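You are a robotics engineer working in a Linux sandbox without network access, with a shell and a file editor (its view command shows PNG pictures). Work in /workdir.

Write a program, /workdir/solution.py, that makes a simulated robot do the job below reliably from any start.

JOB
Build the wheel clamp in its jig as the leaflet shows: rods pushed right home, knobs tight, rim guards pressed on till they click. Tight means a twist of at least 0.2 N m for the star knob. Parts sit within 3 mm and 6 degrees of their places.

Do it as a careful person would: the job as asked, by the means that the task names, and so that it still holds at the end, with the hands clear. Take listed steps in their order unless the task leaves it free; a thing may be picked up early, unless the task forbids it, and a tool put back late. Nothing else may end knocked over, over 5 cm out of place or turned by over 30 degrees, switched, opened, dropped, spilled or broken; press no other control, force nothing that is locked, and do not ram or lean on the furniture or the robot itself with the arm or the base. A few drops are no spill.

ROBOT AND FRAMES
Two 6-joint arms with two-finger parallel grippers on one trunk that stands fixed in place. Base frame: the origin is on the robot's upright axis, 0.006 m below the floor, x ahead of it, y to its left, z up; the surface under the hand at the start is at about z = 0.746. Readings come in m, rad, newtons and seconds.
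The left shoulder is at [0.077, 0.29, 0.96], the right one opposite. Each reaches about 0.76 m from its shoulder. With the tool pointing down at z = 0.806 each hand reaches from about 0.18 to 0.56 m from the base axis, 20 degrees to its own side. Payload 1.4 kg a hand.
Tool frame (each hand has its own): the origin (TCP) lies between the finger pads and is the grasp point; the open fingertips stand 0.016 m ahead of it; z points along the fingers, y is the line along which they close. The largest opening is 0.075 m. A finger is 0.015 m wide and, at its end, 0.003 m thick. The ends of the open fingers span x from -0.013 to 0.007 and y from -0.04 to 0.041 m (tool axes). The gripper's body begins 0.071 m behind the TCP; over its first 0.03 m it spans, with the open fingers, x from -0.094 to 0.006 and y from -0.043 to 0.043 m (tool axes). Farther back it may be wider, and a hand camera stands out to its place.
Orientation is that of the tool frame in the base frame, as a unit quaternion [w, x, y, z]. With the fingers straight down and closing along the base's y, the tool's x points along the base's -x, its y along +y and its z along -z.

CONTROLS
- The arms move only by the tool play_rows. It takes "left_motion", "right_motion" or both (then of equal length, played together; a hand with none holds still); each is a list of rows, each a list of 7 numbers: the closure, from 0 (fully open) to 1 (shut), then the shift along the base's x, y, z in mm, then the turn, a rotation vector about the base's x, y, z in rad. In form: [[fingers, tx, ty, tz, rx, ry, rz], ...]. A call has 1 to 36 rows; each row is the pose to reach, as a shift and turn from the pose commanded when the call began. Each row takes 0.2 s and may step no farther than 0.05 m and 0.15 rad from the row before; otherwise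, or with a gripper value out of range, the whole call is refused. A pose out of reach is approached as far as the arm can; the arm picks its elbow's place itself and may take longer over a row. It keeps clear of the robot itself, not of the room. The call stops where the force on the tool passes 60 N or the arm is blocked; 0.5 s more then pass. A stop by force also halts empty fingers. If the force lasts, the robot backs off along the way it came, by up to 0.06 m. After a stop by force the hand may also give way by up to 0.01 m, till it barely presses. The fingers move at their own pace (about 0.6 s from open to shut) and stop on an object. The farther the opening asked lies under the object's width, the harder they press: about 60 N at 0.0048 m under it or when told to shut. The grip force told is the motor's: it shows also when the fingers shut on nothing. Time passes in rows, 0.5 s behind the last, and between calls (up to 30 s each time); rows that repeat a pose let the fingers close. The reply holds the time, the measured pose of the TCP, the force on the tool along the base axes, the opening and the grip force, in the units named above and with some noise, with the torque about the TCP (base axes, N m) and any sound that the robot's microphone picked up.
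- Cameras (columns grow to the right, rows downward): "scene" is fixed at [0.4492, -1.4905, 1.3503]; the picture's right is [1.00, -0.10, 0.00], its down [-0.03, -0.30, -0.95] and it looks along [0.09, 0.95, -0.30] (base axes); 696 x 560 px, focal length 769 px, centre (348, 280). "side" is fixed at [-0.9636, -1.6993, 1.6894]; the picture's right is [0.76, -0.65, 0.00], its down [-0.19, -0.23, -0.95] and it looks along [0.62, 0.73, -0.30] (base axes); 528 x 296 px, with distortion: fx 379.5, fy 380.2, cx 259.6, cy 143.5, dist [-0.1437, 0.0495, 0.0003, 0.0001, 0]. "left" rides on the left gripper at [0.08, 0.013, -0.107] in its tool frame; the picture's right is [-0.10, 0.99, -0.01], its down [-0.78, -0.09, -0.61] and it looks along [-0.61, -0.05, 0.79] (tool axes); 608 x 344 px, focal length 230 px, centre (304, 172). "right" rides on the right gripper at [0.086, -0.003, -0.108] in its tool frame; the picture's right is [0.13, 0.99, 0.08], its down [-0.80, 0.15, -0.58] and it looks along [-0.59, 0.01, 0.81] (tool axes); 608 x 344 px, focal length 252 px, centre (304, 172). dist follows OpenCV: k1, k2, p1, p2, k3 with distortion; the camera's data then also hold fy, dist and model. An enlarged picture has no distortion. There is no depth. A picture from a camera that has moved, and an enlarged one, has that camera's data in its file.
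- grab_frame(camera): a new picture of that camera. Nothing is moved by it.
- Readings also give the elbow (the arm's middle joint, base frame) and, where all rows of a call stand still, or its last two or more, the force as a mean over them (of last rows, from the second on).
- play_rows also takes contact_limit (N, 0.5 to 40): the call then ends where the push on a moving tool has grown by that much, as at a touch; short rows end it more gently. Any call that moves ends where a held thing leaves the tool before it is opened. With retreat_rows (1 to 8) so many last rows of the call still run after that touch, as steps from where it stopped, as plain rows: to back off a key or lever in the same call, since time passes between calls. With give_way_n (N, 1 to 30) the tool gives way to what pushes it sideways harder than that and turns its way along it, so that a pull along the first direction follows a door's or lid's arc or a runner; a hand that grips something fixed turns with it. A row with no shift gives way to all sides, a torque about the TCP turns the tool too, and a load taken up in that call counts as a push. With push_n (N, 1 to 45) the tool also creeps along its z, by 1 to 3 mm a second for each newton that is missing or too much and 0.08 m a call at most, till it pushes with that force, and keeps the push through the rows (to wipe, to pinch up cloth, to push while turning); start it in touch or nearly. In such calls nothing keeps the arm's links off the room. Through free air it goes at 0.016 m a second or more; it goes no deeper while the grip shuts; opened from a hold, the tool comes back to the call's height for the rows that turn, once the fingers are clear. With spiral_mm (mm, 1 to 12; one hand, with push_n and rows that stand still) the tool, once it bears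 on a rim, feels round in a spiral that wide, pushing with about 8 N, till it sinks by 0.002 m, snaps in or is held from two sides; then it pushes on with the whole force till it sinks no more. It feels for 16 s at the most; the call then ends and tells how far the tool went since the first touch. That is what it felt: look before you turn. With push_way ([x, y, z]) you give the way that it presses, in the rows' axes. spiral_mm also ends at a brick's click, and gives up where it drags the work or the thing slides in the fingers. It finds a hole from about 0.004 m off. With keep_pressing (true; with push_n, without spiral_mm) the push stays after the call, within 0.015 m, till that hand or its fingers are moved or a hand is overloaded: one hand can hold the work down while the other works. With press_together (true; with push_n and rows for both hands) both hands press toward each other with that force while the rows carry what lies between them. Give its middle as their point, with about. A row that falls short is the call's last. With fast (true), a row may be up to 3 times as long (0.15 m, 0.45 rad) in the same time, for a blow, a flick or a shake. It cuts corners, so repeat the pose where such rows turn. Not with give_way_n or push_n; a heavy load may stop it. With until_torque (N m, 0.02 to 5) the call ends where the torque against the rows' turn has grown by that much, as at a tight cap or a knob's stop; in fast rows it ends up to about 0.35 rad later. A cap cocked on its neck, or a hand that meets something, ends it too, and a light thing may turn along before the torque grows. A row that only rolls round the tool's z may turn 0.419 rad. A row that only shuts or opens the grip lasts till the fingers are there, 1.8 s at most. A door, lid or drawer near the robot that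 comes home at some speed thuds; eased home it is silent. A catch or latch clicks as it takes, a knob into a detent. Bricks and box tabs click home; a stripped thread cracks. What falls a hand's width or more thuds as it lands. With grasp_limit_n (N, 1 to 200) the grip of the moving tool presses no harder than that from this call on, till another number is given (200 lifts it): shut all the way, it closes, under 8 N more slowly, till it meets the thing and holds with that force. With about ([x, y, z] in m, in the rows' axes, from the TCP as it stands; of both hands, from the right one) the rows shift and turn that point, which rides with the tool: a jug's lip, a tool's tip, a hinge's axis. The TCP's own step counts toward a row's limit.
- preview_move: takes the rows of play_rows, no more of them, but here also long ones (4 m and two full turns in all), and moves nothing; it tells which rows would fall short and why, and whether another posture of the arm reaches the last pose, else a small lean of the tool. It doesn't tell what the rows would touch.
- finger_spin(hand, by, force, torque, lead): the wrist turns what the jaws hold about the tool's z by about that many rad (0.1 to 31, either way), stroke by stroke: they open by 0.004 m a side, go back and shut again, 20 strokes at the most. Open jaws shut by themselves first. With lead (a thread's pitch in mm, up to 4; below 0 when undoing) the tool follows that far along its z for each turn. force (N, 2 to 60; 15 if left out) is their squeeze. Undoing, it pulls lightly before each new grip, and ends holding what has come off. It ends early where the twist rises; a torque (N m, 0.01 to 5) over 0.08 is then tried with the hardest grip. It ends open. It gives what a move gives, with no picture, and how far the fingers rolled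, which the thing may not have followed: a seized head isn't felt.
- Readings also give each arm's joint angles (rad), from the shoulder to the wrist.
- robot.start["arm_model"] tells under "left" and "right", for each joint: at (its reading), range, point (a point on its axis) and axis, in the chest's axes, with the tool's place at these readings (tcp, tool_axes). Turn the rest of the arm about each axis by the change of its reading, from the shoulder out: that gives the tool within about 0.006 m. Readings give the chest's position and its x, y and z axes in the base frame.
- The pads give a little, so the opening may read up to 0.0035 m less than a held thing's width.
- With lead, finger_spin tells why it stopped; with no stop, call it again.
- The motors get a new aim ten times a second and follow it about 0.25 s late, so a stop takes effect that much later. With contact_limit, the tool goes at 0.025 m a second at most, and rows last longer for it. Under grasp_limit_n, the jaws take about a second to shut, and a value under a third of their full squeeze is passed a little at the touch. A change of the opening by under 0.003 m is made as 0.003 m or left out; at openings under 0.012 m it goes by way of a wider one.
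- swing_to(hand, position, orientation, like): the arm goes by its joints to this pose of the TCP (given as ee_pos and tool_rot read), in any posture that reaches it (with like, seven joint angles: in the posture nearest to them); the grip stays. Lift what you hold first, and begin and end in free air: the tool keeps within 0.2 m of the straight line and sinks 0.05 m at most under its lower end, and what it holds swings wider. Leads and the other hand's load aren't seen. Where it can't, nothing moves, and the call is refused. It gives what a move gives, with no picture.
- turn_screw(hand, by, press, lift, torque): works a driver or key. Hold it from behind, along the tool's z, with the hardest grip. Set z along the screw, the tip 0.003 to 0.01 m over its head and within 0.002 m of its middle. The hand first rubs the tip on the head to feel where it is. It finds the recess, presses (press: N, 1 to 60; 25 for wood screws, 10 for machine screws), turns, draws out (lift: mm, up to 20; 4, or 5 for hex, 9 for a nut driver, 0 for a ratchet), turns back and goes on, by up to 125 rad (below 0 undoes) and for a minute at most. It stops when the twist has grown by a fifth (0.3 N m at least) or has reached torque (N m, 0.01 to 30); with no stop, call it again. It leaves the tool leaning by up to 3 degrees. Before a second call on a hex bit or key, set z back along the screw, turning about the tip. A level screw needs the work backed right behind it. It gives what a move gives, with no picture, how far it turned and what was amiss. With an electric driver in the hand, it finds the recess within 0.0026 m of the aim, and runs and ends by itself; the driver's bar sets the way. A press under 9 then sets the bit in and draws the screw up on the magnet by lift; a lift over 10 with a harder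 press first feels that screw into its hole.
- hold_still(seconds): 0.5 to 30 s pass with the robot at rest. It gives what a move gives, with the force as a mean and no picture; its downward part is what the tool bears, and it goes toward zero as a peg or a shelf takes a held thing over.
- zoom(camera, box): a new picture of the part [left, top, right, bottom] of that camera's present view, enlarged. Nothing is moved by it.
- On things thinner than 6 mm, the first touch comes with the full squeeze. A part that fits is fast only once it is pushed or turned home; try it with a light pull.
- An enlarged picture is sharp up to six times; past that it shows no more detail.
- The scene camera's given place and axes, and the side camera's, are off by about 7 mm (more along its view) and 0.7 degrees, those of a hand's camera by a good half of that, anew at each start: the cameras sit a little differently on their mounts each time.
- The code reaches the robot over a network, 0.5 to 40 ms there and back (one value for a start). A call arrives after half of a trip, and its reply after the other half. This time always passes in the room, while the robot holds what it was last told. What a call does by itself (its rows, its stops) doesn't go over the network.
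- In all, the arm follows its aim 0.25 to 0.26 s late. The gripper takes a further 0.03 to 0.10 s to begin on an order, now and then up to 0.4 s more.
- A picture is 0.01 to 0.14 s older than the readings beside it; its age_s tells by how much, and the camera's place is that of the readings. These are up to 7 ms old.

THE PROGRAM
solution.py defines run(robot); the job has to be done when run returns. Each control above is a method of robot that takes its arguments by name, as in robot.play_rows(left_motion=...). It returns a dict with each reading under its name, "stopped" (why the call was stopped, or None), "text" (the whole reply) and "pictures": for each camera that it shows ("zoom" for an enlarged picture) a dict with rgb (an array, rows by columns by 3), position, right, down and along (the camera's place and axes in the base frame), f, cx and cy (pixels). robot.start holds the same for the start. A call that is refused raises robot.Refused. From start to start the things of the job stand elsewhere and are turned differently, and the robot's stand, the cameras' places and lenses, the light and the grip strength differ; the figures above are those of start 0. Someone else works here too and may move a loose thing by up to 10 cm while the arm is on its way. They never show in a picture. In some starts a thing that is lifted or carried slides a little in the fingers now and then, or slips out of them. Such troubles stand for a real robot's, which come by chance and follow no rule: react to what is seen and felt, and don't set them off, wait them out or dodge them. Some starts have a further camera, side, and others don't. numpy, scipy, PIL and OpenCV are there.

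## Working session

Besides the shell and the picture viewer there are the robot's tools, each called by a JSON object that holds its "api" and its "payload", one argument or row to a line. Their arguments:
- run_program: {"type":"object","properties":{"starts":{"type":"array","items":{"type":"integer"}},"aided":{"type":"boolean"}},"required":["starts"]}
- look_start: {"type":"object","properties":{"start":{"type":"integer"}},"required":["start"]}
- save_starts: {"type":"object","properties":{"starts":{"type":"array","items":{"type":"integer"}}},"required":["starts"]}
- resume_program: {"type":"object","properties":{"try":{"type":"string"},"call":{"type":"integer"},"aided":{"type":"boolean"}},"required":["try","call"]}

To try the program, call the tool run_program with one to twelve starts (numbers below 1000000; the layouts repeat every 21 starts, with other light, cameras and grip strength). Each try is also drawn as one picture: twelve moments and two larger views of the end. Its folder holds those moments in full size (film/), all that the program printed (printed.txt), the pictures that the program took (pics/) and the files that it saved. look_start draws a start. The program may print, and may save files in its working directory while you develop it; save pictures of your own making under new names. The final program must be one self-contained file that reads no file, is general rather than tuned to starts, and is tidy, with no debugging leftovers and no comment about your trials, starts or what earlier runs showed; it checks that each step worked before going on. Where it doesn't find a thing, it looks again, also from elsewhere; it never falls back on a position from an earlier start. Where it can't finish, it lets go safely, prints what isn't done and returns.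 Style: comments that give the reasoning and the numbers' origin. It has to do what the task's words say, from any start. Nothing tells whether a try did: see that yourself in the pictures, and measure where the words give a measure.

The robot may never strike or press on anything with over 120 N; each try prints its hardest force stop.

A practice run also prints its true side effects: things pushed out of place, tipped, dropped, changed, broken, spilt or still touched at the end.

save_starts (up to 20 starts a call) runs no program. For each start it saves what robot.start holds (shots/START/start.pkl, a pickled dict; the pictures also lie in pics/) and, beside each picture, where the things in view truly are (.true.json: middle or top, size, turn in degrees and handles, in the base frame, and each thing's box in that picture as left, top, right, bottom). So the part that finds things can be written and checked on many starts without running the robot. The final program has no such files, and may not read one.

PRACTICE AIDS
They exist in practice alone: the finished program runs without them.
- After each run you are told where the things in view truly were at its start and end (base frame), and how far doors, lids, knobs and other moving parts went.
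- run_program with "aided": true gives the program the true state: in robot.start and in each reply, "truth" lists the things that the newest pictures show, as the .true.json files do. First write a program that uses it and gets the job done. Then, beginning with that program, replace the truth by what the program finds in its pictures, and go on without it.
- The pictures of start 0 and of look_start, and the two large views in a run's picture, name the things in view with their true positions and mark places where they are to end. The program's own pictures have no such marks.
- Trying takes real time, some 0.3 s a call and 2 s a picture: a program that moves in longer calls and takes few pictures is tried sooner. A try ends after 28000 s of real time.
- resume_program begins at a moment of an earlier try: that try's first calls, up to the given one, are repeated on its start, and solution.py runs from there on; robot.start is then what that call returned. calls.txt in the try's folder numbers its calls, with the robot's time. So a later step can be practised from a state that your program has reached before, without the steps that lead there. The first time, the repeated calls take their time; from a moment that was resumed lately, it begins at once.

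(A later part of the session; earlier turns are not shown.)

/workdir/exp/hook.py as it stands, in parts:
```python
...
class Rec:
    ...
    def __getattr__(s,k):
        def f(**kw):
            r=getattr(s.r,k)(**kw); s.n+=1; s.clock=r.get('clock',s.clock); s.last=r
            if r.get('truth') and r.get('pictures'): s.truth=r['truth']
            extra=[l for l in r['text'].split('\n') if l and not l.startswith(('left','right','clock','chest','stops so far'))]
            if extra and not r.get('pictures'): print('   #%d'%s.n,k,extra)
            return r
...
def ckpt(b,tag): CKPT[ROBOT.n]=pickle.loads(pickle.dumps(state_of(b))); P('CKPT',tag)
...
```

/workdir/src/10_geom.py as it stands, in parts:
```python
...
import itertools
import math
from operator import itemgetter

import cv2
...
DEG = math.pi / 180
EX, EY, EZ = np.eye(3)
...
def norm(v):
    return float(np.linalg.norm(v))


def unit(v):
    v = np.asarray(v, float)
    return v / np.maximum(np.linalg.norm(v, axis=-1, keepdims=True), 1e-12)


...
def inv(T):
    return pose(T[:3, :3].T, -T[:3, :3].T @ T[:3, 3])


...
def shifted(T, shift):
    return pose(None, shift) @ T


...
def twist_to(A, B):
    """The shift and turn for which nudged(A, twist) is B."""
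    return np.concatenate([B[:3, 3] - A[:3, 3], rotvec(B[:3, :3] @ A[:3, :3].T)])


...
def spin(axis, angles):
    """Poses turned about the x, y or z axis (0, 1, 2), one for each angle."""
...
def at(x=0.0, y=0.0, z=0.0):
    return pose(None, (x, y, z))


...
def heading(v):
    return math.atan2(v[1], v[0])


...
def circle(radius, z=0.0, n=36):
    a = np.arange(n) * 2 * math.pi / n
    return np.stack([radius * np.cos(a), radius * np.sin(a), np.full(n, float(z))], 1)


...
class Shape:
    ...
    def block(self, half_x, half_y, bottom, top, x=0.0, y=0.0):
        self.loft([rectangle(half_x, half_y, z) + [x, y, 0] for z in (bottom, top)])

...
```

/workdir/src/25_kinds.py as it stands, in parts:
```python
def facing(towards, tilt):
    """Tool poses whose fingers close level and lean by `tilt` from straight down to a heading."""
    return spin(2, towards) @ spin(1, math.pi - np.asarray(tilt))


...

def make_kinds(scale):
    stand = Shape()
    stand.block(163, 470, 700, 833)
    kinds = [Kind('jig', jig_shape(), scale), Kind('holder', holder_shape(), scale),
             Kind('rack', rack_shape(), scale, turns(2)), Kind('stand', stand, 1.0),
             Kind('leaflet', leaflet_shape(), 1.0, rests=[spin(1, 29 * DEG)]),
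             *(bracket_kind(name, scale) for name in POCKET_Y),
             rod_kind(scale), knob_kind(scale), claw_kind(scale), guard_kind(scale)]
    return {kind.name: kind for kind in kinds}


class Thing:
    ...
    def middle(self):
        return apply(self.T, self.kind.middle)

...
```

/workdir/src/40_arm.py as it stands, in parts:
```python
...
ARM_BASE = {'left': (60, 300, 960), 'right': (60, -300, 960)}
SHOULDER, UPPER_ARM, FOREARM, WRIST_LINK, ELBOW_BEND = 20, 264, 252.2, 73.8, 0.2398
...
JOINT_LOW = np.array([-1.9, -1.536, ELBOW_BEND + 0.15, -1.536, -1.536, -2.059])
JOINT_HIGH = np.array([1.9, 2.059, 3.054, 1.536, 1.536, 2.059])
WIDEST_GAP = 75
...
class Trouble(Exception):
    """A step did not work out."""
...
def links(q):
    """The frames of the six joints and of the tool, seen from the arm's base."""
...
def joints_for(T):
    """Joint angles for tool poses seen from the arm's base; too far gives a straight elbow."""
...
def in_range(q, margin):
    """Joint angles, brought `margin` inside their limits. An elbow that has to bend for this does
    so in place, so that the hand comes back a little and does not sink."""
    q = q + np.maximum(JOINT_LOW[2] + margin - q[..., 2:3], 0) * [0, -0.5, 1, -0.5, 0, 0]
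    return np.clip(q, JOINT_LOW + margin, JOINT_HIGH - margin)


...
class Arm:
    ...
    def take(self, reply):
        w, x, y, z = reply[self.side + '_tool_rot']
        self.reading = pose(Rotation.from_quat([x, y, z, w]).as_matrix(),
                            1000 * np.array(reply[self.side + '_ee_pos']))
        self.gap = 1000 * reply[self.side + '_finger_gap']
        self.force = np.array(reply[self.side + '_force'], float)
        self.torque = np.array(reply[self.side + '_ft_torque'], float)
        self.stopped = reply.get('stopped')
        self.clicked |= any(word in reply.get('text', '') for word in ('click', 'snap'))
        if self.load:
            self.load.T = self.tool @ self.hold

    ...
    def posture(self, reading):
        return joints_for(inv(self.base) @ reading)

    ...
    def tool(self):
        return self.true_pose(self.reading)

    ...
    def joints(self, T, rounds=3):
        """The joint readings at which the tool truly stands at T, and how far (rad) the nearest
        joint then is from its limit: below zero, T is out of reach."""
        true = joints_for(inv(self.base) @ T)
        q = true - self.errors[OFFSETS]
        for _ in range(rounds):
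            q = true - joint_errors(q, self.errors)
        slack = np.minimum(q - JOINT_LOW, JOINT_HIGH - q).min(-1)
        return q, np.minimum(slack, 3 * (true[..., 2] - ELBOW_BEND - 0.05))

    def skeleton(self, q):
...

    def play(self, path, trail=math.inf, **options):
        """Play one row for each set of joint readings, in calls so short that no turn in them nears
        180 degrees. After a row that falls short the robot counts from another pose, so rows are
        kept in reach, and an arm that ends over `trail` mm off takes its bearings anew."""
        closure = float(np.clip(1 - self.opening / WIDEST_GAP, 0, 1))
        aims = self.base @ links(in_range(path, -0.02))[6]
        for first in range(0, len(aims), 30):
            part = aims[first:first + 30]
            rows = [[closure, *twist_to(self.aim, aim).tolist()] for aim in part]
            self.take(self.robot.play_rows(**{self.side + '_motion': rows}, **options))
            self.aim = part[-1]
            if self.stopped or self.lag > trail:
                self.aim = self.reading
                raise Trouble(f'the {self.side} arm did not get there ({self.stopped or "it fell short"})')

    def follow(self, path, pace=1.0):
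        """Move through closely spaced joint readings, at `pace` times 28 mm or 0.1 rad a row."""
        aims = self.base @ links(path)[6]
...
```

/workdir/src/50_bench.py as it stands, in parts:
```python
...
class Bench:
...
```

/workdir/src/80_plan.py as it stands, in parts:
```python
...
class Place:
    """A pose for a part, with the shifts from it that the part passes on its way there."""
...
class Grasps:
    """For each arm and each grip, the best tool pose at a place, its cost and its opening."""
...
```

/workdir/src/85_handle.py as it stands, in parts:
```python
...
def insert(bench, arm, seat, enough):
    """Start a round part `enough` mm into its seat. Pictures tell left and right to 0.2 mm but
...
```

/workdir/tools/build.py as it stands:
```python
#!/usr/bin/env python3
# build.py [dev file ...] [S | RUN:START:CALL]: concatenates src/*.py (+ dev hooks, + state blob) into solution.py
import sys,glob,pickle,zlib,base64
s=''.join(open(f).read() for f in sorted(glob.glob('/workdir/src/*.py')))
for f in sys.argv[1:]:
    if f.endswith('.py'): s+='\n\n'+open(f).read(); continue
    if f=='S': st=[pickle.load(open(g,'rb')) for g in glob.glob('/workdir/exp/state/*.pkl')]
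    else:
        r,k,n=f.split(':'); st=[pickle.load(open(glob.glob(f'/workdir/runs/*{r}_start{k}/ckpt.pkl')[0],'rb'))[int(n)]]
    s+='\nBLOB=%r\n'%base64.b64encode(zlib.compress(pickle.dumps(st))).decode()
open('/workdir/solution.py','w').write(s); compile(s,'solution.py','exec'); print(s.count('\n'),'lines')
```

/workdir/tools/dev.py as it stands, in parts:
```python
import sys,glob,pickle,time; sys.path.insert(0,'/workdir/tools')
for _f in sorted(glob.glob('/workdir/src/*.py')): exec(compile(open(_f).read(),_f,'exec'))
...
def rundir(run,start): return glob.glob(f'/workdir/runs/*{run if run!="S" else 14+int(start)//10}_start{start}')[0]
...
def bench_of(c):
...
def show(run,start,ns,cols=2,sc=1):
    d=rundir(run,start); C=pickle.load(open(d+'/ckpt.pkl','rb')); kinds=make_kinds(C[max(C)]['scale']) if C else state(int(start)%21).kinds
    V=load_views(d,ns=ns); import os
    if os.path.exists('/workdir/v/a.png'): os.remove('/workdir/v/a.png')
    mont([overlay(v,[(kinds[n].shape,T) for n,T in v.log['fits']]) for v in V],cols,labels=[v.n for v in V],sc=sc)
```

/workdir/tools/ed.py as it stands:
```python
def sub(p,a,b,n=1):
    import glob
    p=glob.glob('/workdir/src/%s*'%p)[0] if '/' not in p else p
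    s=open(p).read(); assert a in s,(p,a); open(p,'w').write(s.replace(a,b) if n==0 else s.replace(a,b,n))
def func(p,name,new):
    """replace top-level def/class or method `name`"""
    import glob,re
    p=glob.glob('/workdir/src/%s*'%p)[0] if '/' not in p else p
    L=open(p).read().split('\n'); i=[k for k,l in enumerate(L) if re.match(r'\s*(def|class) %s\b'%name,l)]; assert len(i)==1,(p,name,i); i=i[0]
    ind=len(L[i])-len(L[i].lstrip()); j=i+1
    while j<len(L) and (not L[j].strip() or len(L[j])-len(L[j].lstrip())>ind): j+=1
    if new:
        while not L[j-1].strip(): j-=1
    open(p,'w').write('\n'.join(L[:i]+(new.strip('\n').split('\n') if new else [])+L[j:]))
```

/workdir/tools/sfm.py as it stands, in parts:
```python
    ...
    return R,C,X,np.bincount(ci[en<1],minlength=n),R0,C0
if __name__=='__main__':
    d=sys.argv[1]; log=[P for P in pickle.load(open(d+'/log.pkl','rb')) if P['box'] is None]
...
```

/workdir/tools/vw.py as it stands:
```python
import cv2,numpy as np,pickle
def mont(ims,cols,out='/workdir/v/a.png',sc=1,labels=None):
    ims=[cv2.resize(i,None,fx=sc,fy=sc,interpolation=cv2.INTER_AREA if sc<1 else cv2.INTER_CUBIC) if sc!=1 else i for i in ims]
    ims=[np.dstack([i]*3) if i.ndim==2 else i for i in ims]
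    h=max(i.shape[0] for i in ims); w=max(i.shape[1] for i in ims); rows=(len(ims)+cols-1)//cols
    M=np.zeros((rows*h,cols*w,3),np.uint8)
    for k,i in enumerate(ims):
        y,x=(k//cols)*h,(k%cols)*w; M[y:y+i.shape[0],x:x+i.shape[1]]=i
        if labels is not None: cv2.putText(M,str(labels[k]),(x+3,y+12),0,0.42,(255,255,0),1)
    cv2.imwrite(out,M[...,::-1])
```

```bash
cd /workdir && grep -v '^$' runs/037_start13/printed.txt | cut -c1-900; python3 -c "
import pickle; s=pickle.load(open('shots/0/start.pkl','rb')); print(s.keys())"
```

```text
{'stopped': None, 'text': "right hand would fall short: row 1 (row 1: the arm would meet the robot's body; short by 0.003 m and 0.0 rad; no clear posture reaches the last pose from here; it does with the tool turned by [-0.209, 0.14, -0.07] rad about the base axes)", 'right hand would fall short': "row 1 (row 1: the arm would meet the robot's body; short by 0.003 m and 0.0 rad; no clear posture reaches the last pose from here; it does with the tool turned by [-0.209, 0.14, -0.07] rad about the base axes)", 'truth': [{'name': 'end bracket', 'centre': [0.521, 0.319, 0.756], 'size': [0.036, 0.177, 0.03], 'yaw': 36.0, 'tilt': 0, 'foot_top_z': [0.741, 0.771]}, {'name': 'head carriage', 'centre': [0.32, 0.354, 0.763], 'size': [0.05, 0.108, 0.043], 'yaw': 36.0, 'tilt': 0, 'foot_top_z': [0.741, 0.784]}, {'name': 'sliding bracket', 'centre': [0.354, 0.492, 0.763], 'size': [0.034, 0.177, 0.043], '
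{'stopped': None, 'text': "right hand would fall short: row 1 (row 1: the arm would meet the robot's body; short by 0.026 m and 0.035 rad; no clear posture reaches the last pose from here; it does with the tool turned by [-0.07, 0.262, 0.0] rad about the base axes)", 'right hand would fall short': "row 1 (row 1: the arm would meet the robot's body; short by 0.026 m and 0.035 rad; no clear posture reaches the last pose from here; it does with the tool turned by [-0.07, 0.262, 0.0] rad about the base axes)", 'truth': [{'name': 'end bracket', 'centre': [0.521, 0.319, 0.756], 'size': [0.036, 0.177, 0.03], 'yaw': 36.0, 'tilt': 0, 'foot_top_z': [0.741, 0.771]}, {'name': 'head carriage', 'centre': [0.32, 0.354, 0.763], 'size': [0.05, 0.108, 0.043], 'yaw': 36.0, 'tilt': 0, 'foot_top_z': [0.741, 0.784]}, {'name': 'sliding bracket', 'centre': [0.354, 0.492, 0.763], 'size': [0.034, 0.177, 0.043], '
{'stopped': None, 'text': "right hand would fall short: row 1 (row 1: the arm would meet the robot's body; short by 0.059 m and 0.157 rad; no clear posture reaches the last pose from here)", 'right hand would fall short': "row 1 (row 1: the arm would meet the robot's body; short by 0.059 m and 0.157 rad; no clear posture reaches the last pose from here)", 'truth': [{'name': 'end bracket', 'centre': [0.521, 0.319, 0.756], 'size': [0.036, 0.177, 0.03], 'yaw': 36.0, 'tilt': 0, 'foot_top_z': [0.741, 0.771]}, {'name': 'head carriage', 'centre': [0.32, 0.354, 0.763], 'size': [0.05, 0.108, 0.043], 'yaw': 36.0, 'tilt': 0, 'foot_top_z': [0.741, 0.784]}, {'name': 'sliding bracket', 'centre': [0.354, 0.492, 0.763], 'size': [0.034, 0.177, 0.043], 'yaw': 62.0, 'tilt': 0, 'foot_top_z': [0.741, 0.784]}, {'name': 'guide rod', 'centre': [0.213, 0.057, 0.748], 'size': [0.013, 0.013, 0.317], 'yaw': 2.0, 't
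{'stopped': None, 'text': 'every row is in reach', 'every row is in reach': '', 'truth': [{'name': 'end bracket', 'centre': [0.521, 0.319, 0.756], 'size': [0.036, 0.177, 0.03], 'yaw': 36.0, 'tilt': 0, 'foot_top_z': [0.741, 0.771]}, {'name': 'head carriage', 'centre': [0.32, 0.354, 0.763], 'size': [0.05, 0.108, 0.043], 'yaw': 36.0, 'tilt': 0, 'foot_top_z': [0.741, 0.784]}, {'name': 'sliding bracket', 'centre': [0.354, 0.492, 0.763], 'size': [0.034, 0.177, 0.043], 'yaw': 62.0, 'tilt': 0, 'foot_top_z': [0.741, 0.784]}, {'name': 'guide rod', 'centre': [0.213, 0.057, 0.748], 'size': [0.013, 0.013, 0.317], 'yaw': 2.0, 'tilt': 90, 'foot_top_z': [0.741, 0.754]}, {'name': 'guide rod', 'centre': [0.327, -0.015, 0.748], 'size': [0.013, 0.013, 0.317], 'yaw': -5.0, 'tilt': 90, 'foot_top_z': [0.741, 0.754]}, {'name': 'clamp claw', 'centre': [0.357, -0.242, 0.772], 'size': [0.021, 0.02, 0.062], 'yaw': 
{'stopped': None, 'text': 'right hand would fall short: row 1 (row 1: joint 4 at its end (1 is at the shoulder); short by 0.526 m and 0.157 rad; no clear posture reaches the last pose from here)', 'right hand would fall short': 'row 1 (row 1: joint 4 at its end (1 is at the shoulder); short by 0.526 m and 0.157 rad; no clear posture reaches the last pose from here)', 'truth': [{'name': 'end bracket', 'centre': [0.521, 0.319, 0.756], 'size': [0.036, 0.177, 0.03], 'yaw': 36.0, 'tilt': 0, 'foot_top_z': [0.741, 0.771]}, {'name': 'head carriage', 'centre': [0.32, 0.354, 0.763], 'size': [0.05, 0.108, 0.043], 'yaw': 36.0, 'tilt': 0, 'foot_top_z': [0.741, 0.784]}, {'name': 'sliding bracket', 'centre': [0.354, 0.492, 0.763], 'size': [0.034, 0.177, 0.043], 'yaw': 62.0, 'tilt': 0, 'foot_top_z': [0.741, 0.784]}, {'name': 'guide rod', 'centre': [0.213, 0.057, 0.748], 'size': [0.013, 0.013, 0.317], 'y
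right hand would fall short: row 3, 4, 5 (row 3: the arm would meet the robot's body; short by 0.012 m and 0.0 rad; another posture of the arm reaches the last pose)
clock: 4.6
left_ee_pos: [0.252, 0.1049, 1.0186]
left_tool_rot: [0.0, 0.002, 1.0, -0.004]
left_force: [-0.2, 0.7, 0.1]
left_ft_torque: [-0.02, -0.02, 0.01]
left_finger_gap: 0.075
left_finger_force: 0.1
left_joint angles: [0.688, 0.136, 0.0, 1.525, 1.475, 1.566, 0.684]
left_elbow: [0.103, 0.2641, 1.222]
right_ee_pos: [0.1748, -0.2951, 0.9318]
right_tool_rot: [-0.06, 0.665, 0.742, -0.055]
right_force: [1.2, -0.3, 0.5]
right_ft_torque: [0.05, -0.05, -0.01]
right_finger_gap: 0.0306
right_finger_force: 0.1
right_joint angles: [-0.255, -0.415, 0.0, 2.36, 1.356, 1.614, 1.21]
right_elbow: [-0.024, -0.278, 1.2009]
right hand out of reach, approached as far as the arm can: row 20 (row 20: the arm would meet the robot's body; short by 0.007 m and 0.035 rad)
right joints allow a turn about the tool's z of: [0.698, -3.665]
chest position: [-0.0, 0.0001, 0.9598]
chest axes: [[1.0, 0.0, 0.0], [0.0, 1.0, 0.0], [0.0, 0.0, 1.0]]
dict_keys(['stopped', 'text', 'clock', 'left_ee_pos', 'left_tool_rot', 'left_force', 'left_ft_torque', 'left_finger_gap', 'left_finger_force', 'left_joint angles', 'left_elbow', 'right_ee_pos', 'right_tool_rot', 'right_force', 'right_ft_torque', 'right_finger_gap', 'right_finger_force', 'right_joint angles', 'right_elbow', 'right hand out of reach, approached as far as the arm can', "right joints allow a turn about the tool's z of", 'chest position', 'chest axes', 'truth', 'pictures']) None
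clock: 5.3
left_ee_pos: [0.252, 0.1049, 1.0186]
left_tool_rot: [0.0, 0.002, 1.0, -0.004]
left_force: [0.2, -0.4, 1.2]
left_mean force: [0.06, 0.27, -0.23]
left_ft_torque: [-0.01, 0.0, 0.02]
left_finger_gap: 0.075
left_finger_force: 0.1
left_joint angles: [0.688, 0.136, 0.0, 1.525, 1.475, 1.566, 0.684]
left_elbow: [0.103, 0.2641, 1.222]
right_ee_pos: [0.1749, -0.295, 0.9318]
right_tool_rot: [-0.06, 0.665, 0.742, -0.055]
right_force: [1.6, 0.4, 0.1]
right_mean force: [1.42, 0.22, 0.69]
right_ft_torque: [0.01, -0.05, 0.02]
right_finger_gap: 0.0306
right_finger_force: 0.0
right_joint angles: [-0.255, -0.415, 0.0, 2.36, 1.356, 1.614, 1.21]
right_elbow: [-0.024, -0.278, 1.2009]
right joints allow a turn about the tool's z of: [0.698, -3.665]
chest position: [-0.0, 0.0001, 0.9598]
chest axes: [[1.0, 0.0, 0.0], [0.0, 1.0, 0.0], [0.0, 0.0, 1.0]]
[0 0s] end; cpu 0
dict_keys(['stopped', 'text', 'clock', 'left_ee_pos', 'left_tool_rot', 'left_force', 'left_ft_torque', 'left_finger_gap', 'left_finger_force', 'left_joint angles', 'left_elbow', 'right_ee_pos', 'right_tool_rot', 'right_force', 'right_ft_torque', 'right_finger_gap', 'right_finger_force', 'right_joint angles', 'right_elbow', 'chest position', 'chest axes', 'pictures', 'arm_model'])
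```

```bash
cd /workdir && cat > exp/prev.py <<'E'
import re
@dev_run
def run(robot):
    b=Bench(robot); rng=np.random.default_rng(1); out=[]
    for arm in b.arms:
        n=0
        while n<350:
            p=np.array([rng.uniform(200,360),arm.base[1,3]+rng.uniform(-330,330),rng.uniform(780,1020)])
            T=at(*p)@facing(heading(p-arm.base[:3,3])+rng.normal()*0.6,rng.uniform(-30,60)*DEG)@spin(2,rng.choice([0,0,1,1,1])*rng.uniform(-2,2))
            d=unit(unit(arm.base[:3,3]-[0,0,rng.uniform(0,400)]-p)+0.4*rng.normal(size=3))
            path=np.array([shifted(T,4*k*d) for k in range(36)])
            q=arm.posture(path); ok=np.minimum(q-JOINT_LOW,JOINT_HIGH-q).min(1)>0.03
            m=36 if ok.all() else ok.argmin()
            if m<12: continue
            n+=1; c=rng.choice([0,0.6])
            r=robot.r.preview_move(**{arm.side+'_motion':[[c,*twist_to(arm.aim,P_).tolist()] for P_ in path[:m]]})
            out.append((arm.side,arm.told_mount,c,path[:m],r['text']))
    pickle.dump(out,open('prev.pkl','wb'))
E
python3 tools/build.py exp/hook.py exp/prev.py
```

```text
2833 lines
```

{"api": "run_program", "payload": {
  "starts": [13,10],
  "aided": true
}}

```text
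start 13: the program ran to its end; ended at 3 s after 700 calls; force stops 0; side effects: none; picture: runs/038_start13/film.png
truly, at the start (base frame, m): end bracket middle [0.521, 0.319, 0.756], turned 36.0 degrees; head carriage middle [0.32, 0.354, 0.763], turned 36.0 degrees; sliding bracket middle [0.354, 0.492, 0.763], turned 62.0 degrees; guide rod middle [0.213, 0.057, 0.748], turned 2.0 degrees; guide rod middle [0.327, -0.015, 0.748], turned -5.0 degrees; clamp claw middle [0.357, -0.242, 0.772], turned -123.0 degrees; clamp claw middle [0.572, 0.014, 0.772], turned -96.0 degrees; clamp claw middle [0.41, -0.197, 0.772], turned 11.0 degrees; clamp claw middle [0.422, -0.306, 0.772], turned -64.0 degrees; star knob middle [0.507, -0.132, 0.756], turned 17.0 degrees; star knob middle [0.524, -0.21, 0.756], turned -17.0 degrees; rim guard middle [0.276, -0.155, 0.75], turned 26.0 degrees; rim guard middle [0.252, -0.253, 0.759], turned -107.0 degrees; rim guard middle [0.237, -0.364, 0.758], turned 168.0 degrees; rim guard middle [0.286, -0.478, 0.75], turned 40.0 degrees
truly, at the end (base frame, m): end bracket middle [0.521, 0.319, 0.756], turned 36.0 degrees; head carriage middle [0.32, 0.354, 0.763], turned 36.0 degrees; sliding bracket middle [0.354, 0.492, 0.763], turned 62.0 degrees; guide rod middle [0.213, 0.057, 0.748], turned 2.0 degrees; guide rod middle [0.327, -0.015, 0.748], turned -5.0 degrees; clamp claw middle [0.357, -0.242, 0.772], turned -123.0 degrees; clamp claw middle [0.572, 0.014, 0.772], turned -96.0 degrees; clamp claw middle [0.41, -0.197, 0.772], turned 11.0 degrees; clamp claw middle [0.422, -0.306, 0.772], turned -64.0 degrees; star knob middle [0.507, -0.132, 0.756], turned 17.0 degrees; star knob middle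 [0.524, -0.21, 0.756], turned -17.0 degrees; rim guard middle [0.276, -0.155, 0.75], turned 26.0 degrees; rim guard middle [0.252, -0.253, 0.759], turned -107.0 degrees; rim guard middle [0.237, -0.364, 0.758], turned 168.0 degrees; rim guard middle [0.286, -0.478, 0.75], turned 40.0 degrees

start 10: the program ran to its end; ended at 6 s after 700 calls; force stops 0; side effects: none; picture: runs/038_start10/film.png
truly, at the start (base frame, m): end bracket middle [0.38, 0.405, 0.755], turned -12.0 degrees; head carriage middle [0.293, 0.28, 0.761], turned -172.0 degrees; sliding bracket middle [0.592, 0.355, 0.761], turned 106.0 degrees; guide rod middle [0.259, 0.016, 0.759], turned 175.0 degrees; guide rod middle [0.347, -0.029, 0.746], turned 175.0 degrees; clamp claw middle [0.486, -0.345, 0.771], turned -160.0 degrees; clamp claw middle [0.589, -0.344, 0.771], turned 135.0 degrees; clamp claw middle [0.389, -0.475, 0.771], turned -144.0 degrees; clamp claw middle [0.423, -0.242, 0.771], turned 27.0 degrees; star knob middle [0.495, -0.278, 0.754], turned -57.0 degrees; star knob middle [0.423, -0.37, 0.754], turned 22.0 degrees; rim guard middle [0.239, -0.175, 0.748], turned -142.0 degrees; rim guard middle [0.251, -0.239, 0.758], turned -108.0 degrees; rim guard middle [0.188, -0.281, 0.748], turned -109.0 degrees; rim guard middle [0.222, -0.451, 0.75], turned -81.0 degrees; leaflet middle [0.685, 0.032, 0.872], turned -82.0 degrees
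truly, at the end (base frame, m): end bracket middle [0.38, 0.405, 0.755], turned -12.0 degrees; head carriage middle [0.293, 0.28, 0.761], turned -172.0 degrees; sliding bracket middle [0.592, 0.355, 0.761], turned 106.0 degrees; guide rod middle [0.259, 0.016, 0.759], turned 175.0 degrees; guide rod middle [0.347, -0.029, 0.746], turned 175.0 degrees; clamp claw middle [0.486, -0.345, 0.771], turned -160.0 degrees; clamp claw middle [0.589, -0.344, 0.771], turned 135.0 degrees; clamp claw middle [0.389, -0.475, 0.771], turned -144.0 degrees; clamp claw middle [0.423, -0.242, 0.771], turned 27.0 degrees; star knob middle [0.495, -0.278, 0.754], turned -57.0 degrees; star knob middle [0.423, -0.37, 0.754], turned 22.0 degrees; rim guard middle [0.239, -0.175, 0.748], turned -142.0 degrees; rim guard middle [0.251, -0.239, 0.758], turned -108.0 degrees; rim guard middle [0.188, -0.281, 0.748], turned -109.0 degrees; rim guard middle [0.222, -0.451, 0.75], turned -81.0 degrees; leaflet middle [0.685, 0.032, 0.872], turned -82.0 degrees
```

```bash
cd /workdir && cat > tools/selfd.py <<'E'
import sys,re; sys.path.insert(0,'/workdir/tools')
from dev import *
from collections import Counter
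D=[];why=Counter()
for s in (13,10):
    for side,mount,c,path,text in pickle.load(open(f'/workdir/runs/038_start{s}/prev.pkl','rb')):
        m=re.search(r'\(row (\d+): ([^;]*); short by ([\d.]+) m and ([\d.]+)',text)
        why[m and re.sub(r'\d','N',m[2])]+=1
        if not m: D.append((s,side,mount,c,path,len(path),None))
        elif 'meet' in m[2] and int(m[1])>1: D.append((s,side,mount,c,path,int(m[1])-1,m[2]+m[3]))
if __name__=='__main__':
    print(why,len(D)); print(Counter(d[-1] for d in D))
    im=np.full((800,1300,3),255,np.uint8)
    for s,side,mount,c,path,k,w in D:
        if w:
            T=path[k-1]; cam=(T@mount)[:3,3]; B=ARM_BASE[side]
            col=(255,0,0) if s==13 else (0,0,255)
            cv2.circle(im,(int(cam[0]*2),int(800-(cam[2]-780)*2)),2,col,-1)
            cv2.circle(im,(700+int(np.hypot(cam[0]-B[0],cam[1]-B[1])*2),int(800-(cam[2]-780)*2)),2,col,-1)
    for z in range(800,1180,50): cv2.line(im,(0,800-(z-780)*2),(1300,800-(z-780)*2),(200,200,200)); cv2.putText(im,str(z),(0,800-(z-780)*2),0,.4,0)
    for x in range(0,300,50):
        for o in (0,700): cv2.line(im,(o+2*x,0),(o+2*x,800),(200,200,200)); cv2.putText(im,str(x),(o+2*x,795),0,.4,0)
    cv2.imwrite('/workdir/v/a.png',im)
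E
python3 tools/selfd.py
```

```text
Counter({None: 714, "the arm would meet the robot's body": 600, 'the arm would meet the other arm': 86}) 1230
Counter({None: 714, "the arm would meet the robot's body0.006": 140, "the arm would meet the robot's body0.004": 132, "the arm would meet the robot's body0.005": 110, "the arm would meet the robot's body0.007": 67, "the arm would meet the robot's body0.003": 66, 'the arm would meet the other arm0.006': 1})
```

View /workdir/v/a.png

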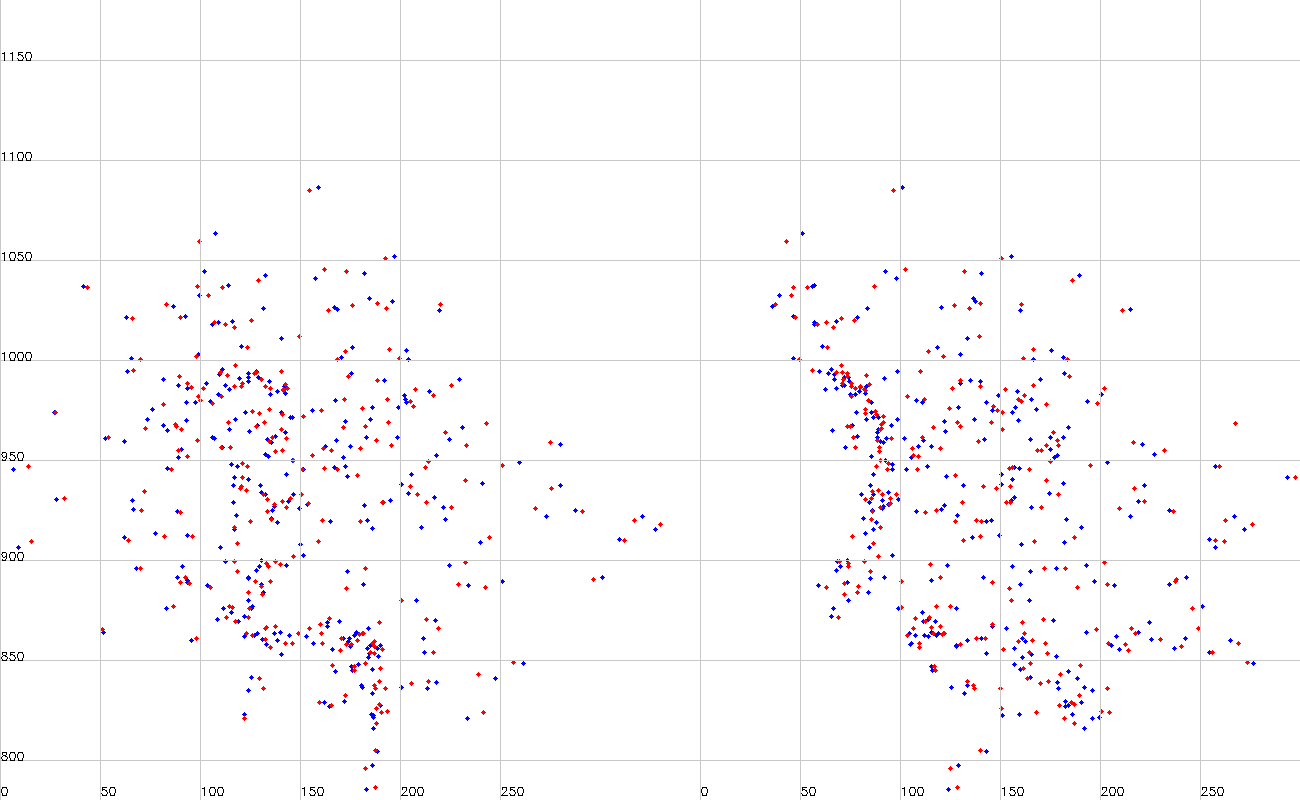

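```bash
cd /workdir && cat > /tmp/a.py <<'E'
import sys; sys.path.insert(0,'/workdir/tools')
from selfd import *
rows=[]
for s,side,mount,c,path,k,w in D:
    if w and 'other' in w: continue
    B=at(*ARM_BASE[side]); T=inv(B)@path[k-1]; rows.append((T,joints_for(T),75*(1-c),bool(w),mount[:3,3],path[k-1][1,3]))
T=np.array([r[0] for r in rows]); q=np.array([r[1] for r in rows]); gap=np.array([r[2] for r in rows]); hit=np.array([r[3] for r in rows]); M=np.array([r[4] for r in rows])
print(np.unique(M.round(),axis=0))
F=links(q); sh=F[1][:,:3,3]; el=F[2][:,:3,3]
def seg(p,a,b):
    d=b-a; t=np.clip(((p-a[:,None])*d[:,None]).sum(-1)/(d*d).sum(-1)[:,None],0,1); return np.linalg.norm(p-a[:,None]-t[...,None]*d[:,None],axis=-1)
def model(x,parts=False):
    a,b,r0,r1,rc,cx,cz,rb,bx,by,bz,rf,bx2,rw=x
    n=len(T); g=gap/2
    P_=np.stack([np.c_[np.full(n,cx),np.zeros(n),np.full(n,cz)]]+[np.tile([X,s*by,bz],(n,1)) for X in (bx,bx2) for s in (-1,0,1)]+[np.c_[np.zeros(n),s*g,np.full(n,12)] for s in (-1,1)]+[np.tile([-44,0,-150],(n,1))],1)
    R=np.array([rc]+[rb]*6+[rf]*2+[rw])
    W=np.einsum('nij,nkj->nki',T[:,:3,:3],P_)+T[:,None,:3,3]
    e=np.stack([W[...,0]-a,W[...,2]-b],-1); d0=np.linalg.norm(np.maximum(e,0),axis=-1)+np.minimum(e.max(-1),0)
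    d1=seg(W,sh*[0,0,0]+[0,0,-130],sh)-r0; d2=seg(W,sh,el)-r1
    d=np.stack([d0,d1,d2],-1)-R[:,None]
    return d if parts else d.min((1,2))
x0=np.array([103,-127,55,40,30,92,-118,20,-80,45,-70,10,0,45.])
def res(x):
    d=model(x); return np.r_[np.where(hit,d,np.minimum(d,0)),(x-x0)/6]
r=least_squares(res,x0,loss='soft_l1',f_scale=3); x=r.x; print(x.round())
d=model(x,True); m=d.min((1,2)); k=d.reshape(len(d),-1).argmin(1)
print(np.percentile(m[hit],[0,2,10,50,90,98,100]),np.percentile(m[~hit],[0,2,10]))
for j in sorted(set(k[hit])): print(divmod(j,3),(k[hit]==j).sum(),np.percentile(m[hit&(k==j)],[0,10,50,90,100]).round())
for i in np.flatnonzero(hit&(m>9))[:10]: print(m[i].round(),T[i,:3,3].round(),rows[i][5].round(),q[i],gap[i])
E
python3 /tmp/a.py
```

```text
[[  80.  -10. -106.]
 [  83.    7. -105.]
 [  84.   -2. -106.]
 [  85.   12. -105.]]
[ 112.  -93.   60.   52.    7.   82. -119.   17.  -69.   38.  -55.   -3.  -14.   19.]
[-69.82 -26.44  -8.73   0.59   8.44  18.44  26.33] [-76.67 -22.55   1.84]
(np.int64(0), np.int64(0)) 117 [-44. -16.  -0.   9.  26.]
(np.int64(0), np.int64(1)) 107 [-20. -12.   1.   7.  12.]
(np.int64(0), np.int64(2)) 14 [-7. -6.  1.  5.  6.]
(np.int64(1), np.int64(0)) 18 [-68. -25.  -2.   8.   9.]
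(np.int64(1), np.int64(1)) 6 [-11. -11.  -6.  -0.  -0.]
(np.int64(3), np.int64(0)) 16 [-19. -12.   0.   6.   7.]
(np.int64(3), np.int64(1)) 2 [5. 5. 5. 5. 5.]
(np.int64(4), np.int64(0)) 38 [-2. -2.  1.  6. 17.]
(np.int64(4), np.int64(1)) 33 [-6. -6. -1.  6.  8.]
(np.int64(5), np.int64(0)) 1 [-29. -29. -29. -29. -29.]
(np.int64(6), np.int64(0)) 32 [-29.  -1.   2.  18.  19.]
(np.int64(6), np.int64(1)) 22 [-10.  -6.   1.   7.   9.]
(np.int64(7), np.int64(0)) 54 [-21.  -4.   2.  10.  23.]
(np.int64(7), np.int64(1)) 2 [-9. -9. -9. -9. -9.]
(np.int64(8), np.int64(0)) 39 [-70. -11.   1.  10.  18.]
(np.int64(9), np.int64(0)) 2 [15. 15. 15. 15. 15.]
(np.int64(9), np.int64(1)) 12 [-3. -3. -1.  2.  2.]
9.0 [ 137. -108.  -92.] -408.0 [ 0.05 -0.27  2.69  0.83  0.99  1.55] 30.0
19.0 [152.  71. -97.] -229.0 [ 0.6  -0.77  2.81  0.68 -0.08 -1.19] 30.0
20.0 [134. 136. -78.] -164.0 [ 0.4  -0.85  2.86  0.59 -0.19  1.26] 30.0
15.0 [ 201.  123. -279.] -177.0 [ 0.87  0.72  2.66 -0.51  0.31 -0.62] 75.0
9.0 [151. 137. -64.] -163.0 [ 0.15 -0.45  2.69  0.53 -0.64  0.37] 30.0
11.0 [134.  12. -87.] -288.0 [-0.3   0.17  2.3   1.12 -0.21  0.39] 30.0
10.0 [ 153.  -37. -123.] -337.0 [-0.33 -0.36  2.69  0.72 -0.33 -1.29] 75.0
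18.0 [141. 323. -85.] 23.0 [ 1.04 -0.06  2.7  -0.48 -0.37 -0.49] 30.0
19.0 [ 146.   79. -116.] 379.0 [ 0.61  0.01  2.41  0.84 -0.03 -0.57] 30.0
11.0 [ 222.  178. -121.] 478.0 [ 0.54 -0.16  2.99 -0.68 -0.29 -0.19] 30.0
```

```bash
cd /workdir && cat > /tmp/a.py <<'E'
import sys; sys.path.insert(0,'/workdir/tools')
from selfd import *
rows=[]
for s,side,mount,c,path,k,w in D:
    if w and 'other' in w: continue
    B=at(*ARM_BASE[side]); T=inv(B)@path[k-1]; rows.append((T,joints_for(T),75*(1-c),bool(w),mount[:3,3],B[1,3]))
T=np.array([r[0] for r in rows]); q=np.array([r[1] for r in rows]); gap=np.array([r[2] for r in rows]); hit=np.array([r[3] for r in rows]); M=np.array([r[4] for r in rows]); BY=np.array([r[5] for r in rows])
F=links(q); sh=F[1][:,:3,3]; el=F[2][:,:3,3]
def seg(p,a,b):
    d=b-a; t=np.clip(((p-a[:,None])*d[:,None]).sum(-1)/(d*d).sum(-1)[:,None],0,1); return np.linalg.norm(p-a[:,None]-t[...,None]*d[:,None],axis=-1)
for follow,usegap in ((0,0),(1,0),(1,1)):
  def model(x,parts=False):
    a,b,w,r0,r1=x[:5]; B=x[5:].reshape(-1,4); n=len(T)
    P_=np.tile(np.vstack([B[:,:3],B[1:,:3]*[1,-1,1]]),(n,1,1)); R=np.r_[B[:,3],B[1:,3]]
    if follow: P_[:,0]+=M-[83,0,-106]
    if usegap: P_[:,1,1]+=(gap-75)/2; P_[:,len(B),1]-=(gap-75)/2
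    W=np.einsum('nij,nkj->nki',T[:,:3,:3],P_)+T[:,None,:3,3]
    e=np.stack([W[...,0]-a,W[...,2]-b,np.abs(W[...,1]+BY[:,None])-w],-1); d0=np.linalg.norm(np.maximum(e,0),axis=-1)+np.minimum(e.max(-1),0)
    d1=seg(W,sh*[0,0,0]+[0,0,-130],sh)-r0; d2=seg(W,sh,el)-r1
    d=np.stack([d0,d1,d2],-1)-R[:,None]
    return d if parts else d.min((1,2))
  x0=np.array([103,-120,470,55,40, 92,0,-118,20, 0,38,12,5, -80,45,-70,15, 0,45,-70,15, -44,0,-150,40.])
  def res(x):
    d=model(x); return np.r_[np.where(hit,d,np.minimum(d,0)),(x-x0)/6]
  r=least_squares(res,x0,loss='soft_l1',f_scale=3); x=r.x; print(follow,usegap,r.cost,x.round())
  d=model(x,True); m=d.min((1,2)); k=d.reshape(len(d),-1).argmin(1)
  print(np.percentile(m[hit],[0,2,10,50,90,98,100]),np.percentile(m[~hit],[0,2,10]))
E
python3 /tmp/a.py
```

```text
0 0 3640.5446607169297 [ 105.  -94.  431.   52.   46.   83.   -0. -122.   13.    1.   38.    5.    5.  -68.   14.  -64.   46.  -10.   44.  -58.   20.  -49.    0. -154.   28.]
[-20.11 -13.49  -5.83   0.01   6.49   9.83  21.82] [-15.26  -1.04   6.41]
1 0 2769.4046292707762 [ 100. -100.  430.   45.   40.   85.   -2. -123.   17.   -1.   38.    4.   12.  -67.   15.  -65.   51.  -10.   43.  -57.   27.  -46.   -0. -181.   33.]
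[-19.92 -11.23  -4.71   0.12   4.41   8.66  20.8 ] [-16.94  -0.55   6.77]
1 1 3394.6956626593974 [ 104.  -96.  433.   49.   45.   85.   -2. -123.   13.    2.   54.    7.    3.  -74.   33.  -66.   30.  -11.   44.  -57.   22.  -52.   -0. -169.   32.]
[-16.82 -12.71  -5.52   0.15   5.23   9.53  21.67] [-18.05  -0.86   7.  ]
```

```bash
cd /workdir && cat > /tmp/e.py <<'E'
import sys; sys.path.insert(0,'/workdir/tools')
from ed import *
sub('25_','stand.block(163, 470, 700, 833)','stand.block(*STAND[:2], 700, STAND[2] - 10)')
sub('25_','def make_kinds(scale):','''STAND = np.array([160, 430, 860])  # the outer corner of the plate on which the arms stand, as the robot shuns it


def make_kinds(scale):''')
sub('40_','''        return q, np.minimum(slack, 3 * (true[..., 2] - ELBOW_BEND - 0.05))
''','''        return q, np.min([slack, 3 * (true[..., 2] - ELBOW_BEND - 0.05), self.own_room(q) / 100], 0)

    def own_room(self, q):
        """How much nearer the robot would let the hand come to its own stand and upper arm. It goes
        by the readings and by rough shapes; these match what preview_move tells to some 8 mm."""
        def from_link(points, a, b):
            along = np.clip(((points - a) * (b - a)).sum(-1) / ((b - a) ** 2).sum(-1), 0, 1)
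            return np.linalg.norm(points - a - along[..., None] * (b - a), axis=-1)

        balls = np.array([(*self.told_mount[:3, 3] - 17 * EZ, 17), (-46, 0, -181, 33)]
                         + [(x, side * y, z, radius) for side in (-1, 1)
                            for x, y, z, radius in ((0, 38, 4, 12), (-10, 43, -57, 27), (-67, 15, -65, 51))])
        _, shoulder, elbow, *_, tool = (frame[..., None, :3, :] for frame in links(q))
        points = (tool[..., :3] @ balls[:, :3, None])[..., 0] + tool[..., 3]
        beyond = np.abs(points + self.base[:3, 3]) - STAND
        gaps = np.min([np.linalg.norm(np.maximum(beyond, 0), axis=-1), from_link(points, -130 * EZ, shoulder[..., 3]) - 45,
                       from_link(points, shoulder[..., 3], elbow[..., 3]) - 40], 0)
        return (gaps - balls[:, 3]).min(-1) - 8
''')
sub('40_','''        self.stopped = reply.get('stopped')
''','''        self.stopped = reply.get('stopped')
        self.short_rows = re.findall(r'\\d+', ''.join(re.findall(r'out of reach[^:]*: row ([\\d, ]+)', reply.get('text', ''))))
''')
sub('10_','import math\n','import math\nimport re\n')
func('40_','play','''
    def play(self, path, trail=math.inf, **options):
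        """Play one row for each set of joint readings, in calls so short that no turn in them nears
        180 degrees. After a stop, or a last row that falls short, the robot counts from where it is."""
        closure = float(np.clip(1 - self.opening / WIDEST_GAP, 0, 1))
        aims = self.base @ links(in_range(path, -0.02))[6]
        for first in range(0, len(aims), 30):
            part = aims[first:first + 30]
            rows = [[closure, *twist_to(self.aim, aim).tolist()] for aim in part]
            self.take(self.robot.play_rows(**{self.side + '_motion': rows}, **options))
            self.aim = part[-1]
            lag, short = self.lag, str(len(rows)) in self.short_rows
            if self.stopped or short or lag > trail:
                self.aim = self.reading
                if self.stopped or lag > 12:
                    raise Trouble(f'the {self.side} arm did not get there ({self.stopped or "it fell short"})')
''')
sub('/workdir/exp/hook.py',"if l and not l.startswith(('left','right','clock','chest','stops so far'))]","if l and not l.startswith(('left_','right_','left joints','right joints','clock','chest','stops so far','head pan'))]")
E
python3 /tmp/e.py; ls tools exp exp/state; cat tools/top.py; cat > /tmp/a.py <<'E'
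import sys; sys.path.insert(0,'/workdir/tools')
from dev import *
for s in (8,18,13,10,11):
    C=pickle.load(open(rundir('036',s)+'/ckpt.pkl','rb')); b=bench_of(C[min(C)])
    print(s,b.jig.T[:3,3])
    for t in b.things:
        if t.name in ('star knob','clamp claw','rim guard'):
            turn = max(k for k, seat in enumerate(b.seats) if seat.name == t.name)
            later = copy.copy(b)
            later.things = ([o for o in b.things if not o.kind.part]+ [Thing(b.kinds[seat.name], seat.T, seat) for seat in b.seats[:turn]])
            c=Grasps(later,t,Place(t.T)).costs.min()
            if c>2.5: print('  ',t.name,t.middle.round(),'later %.1f'%c,'now',[Grasps(b,t,Place(t.T),g).costs.min().round(1) for g in (t.kind.grips,t.kind.rough,t.kind.drags) if len(g.poses)])
E
python3 /tmp/a.py
```

```text
exp:
e1.py
e10.py
e11.py
e12.py
e13.py
e14.py
e2.py
e3.py
e4.py
e5.py
e6.py
e7.py
e8.py
e9.py
early.py
full.py
g.py
hook.py
lib0.py
prev.py
res.py
state

exp/state:
0.pkl
1.pkl
10.pkl
11.pkl
12.pkl
13.pkl
14.pkl
15.pkl
16.pkl
17.pkl
18.pkl
19.pkl
2.pkl
3.pkl
4.pkl
5.pkl
6.pkl
7.pkl
8.pkl
9.pkl

tools:
build.py
det.py
dev.py
dry.py
ed.py
fingfit.py
holdeval.py
ins
kinfit.py
lg
measure.py
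mont.py
pl
pose6.py
pr
recal.py
rodeval.py
selfd.py
sfm.py
shapes_p.py
show
sm
top.py
tr
tri.py
truth.py
vw.py
from dev import *
def top(b,hands=(),box=(250,900,-450,450),k=0.9):
    im=np.full((int((box[1]-box[0])*k),int((box[3]-box[2])*k),3),255,np.uint8)
    px=lambda p:np.c_[(box[3]-p[:,1])*k,(box[1]-p[:,0])*k].astype(np.int32)
    for t in b.things:
        for lo,hi in t.shape.boxes:
            c=apply(t.T,np.array(list(itertools.product(*zip(lo,hi))))); cv2.polylines(im,[cv2.convexHull(px(c))],True,(200,0,0) if t.loose else (0,0,0),1)
    for T,balls in hands:
        c=apply(T,balls[:,:3])
        for p,r,bb in zip(px(c),balls[:,3],balls):
            cl=b.clearance(T[None],bb[None],[t for t in b.things if not t.loose],False)[0]
            cv2.circle(im,tuple(map(int,p)),int(r*k),(255,0,0) if cl<3 else (255,150,0) if cl<14 else (0,150,255),1)
    return im
8 [490.38 118.56 739.81]
   rim guard [ 252. -347.  749.] later 2.8 now [np.float64(14.8), np.float64(1.6)]
   rim guard [ 253. -216.  749.] later 3.5 now [np.float64(3.7), np.float64(2.6)]
   star knob [608.  11. 754.] later 3.4 now [np.float64(0.8), np.float64(18.6)]
18 [506.81 207.17 737.01]
   rim guard [632. 102. 748.] later inf now [np.float64(0.8), np.float64(0.8)]
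   star knob [ 923. -374.  768.] later inf now [np.float64(inf), np.float64(inf)]
13 [433.82  57.47 739.65]
   rim guard [ 253. -251.  758.] later inf now [np.float64(inf), np.float64(inf)]
   rim guard [ 236. -360.  756.] later 4.8 now [np.float64(4.8), np.float64(3.7)]
10 [449.99  23.58 739.67]
   rim guard [ 183. -280.  749.] later 3814.3 now [np.float64(3814.3), np.float64(7.4)]
11 [568.98 -65.56 743.42]
   rim guard [ 350. -475.  760.] later inf now [np.float64(inf), np.float64(1.9)]
   rim guard [ 359. -412.  760.] later inf now [np.float64(inf), np.float64(2.9)]
```

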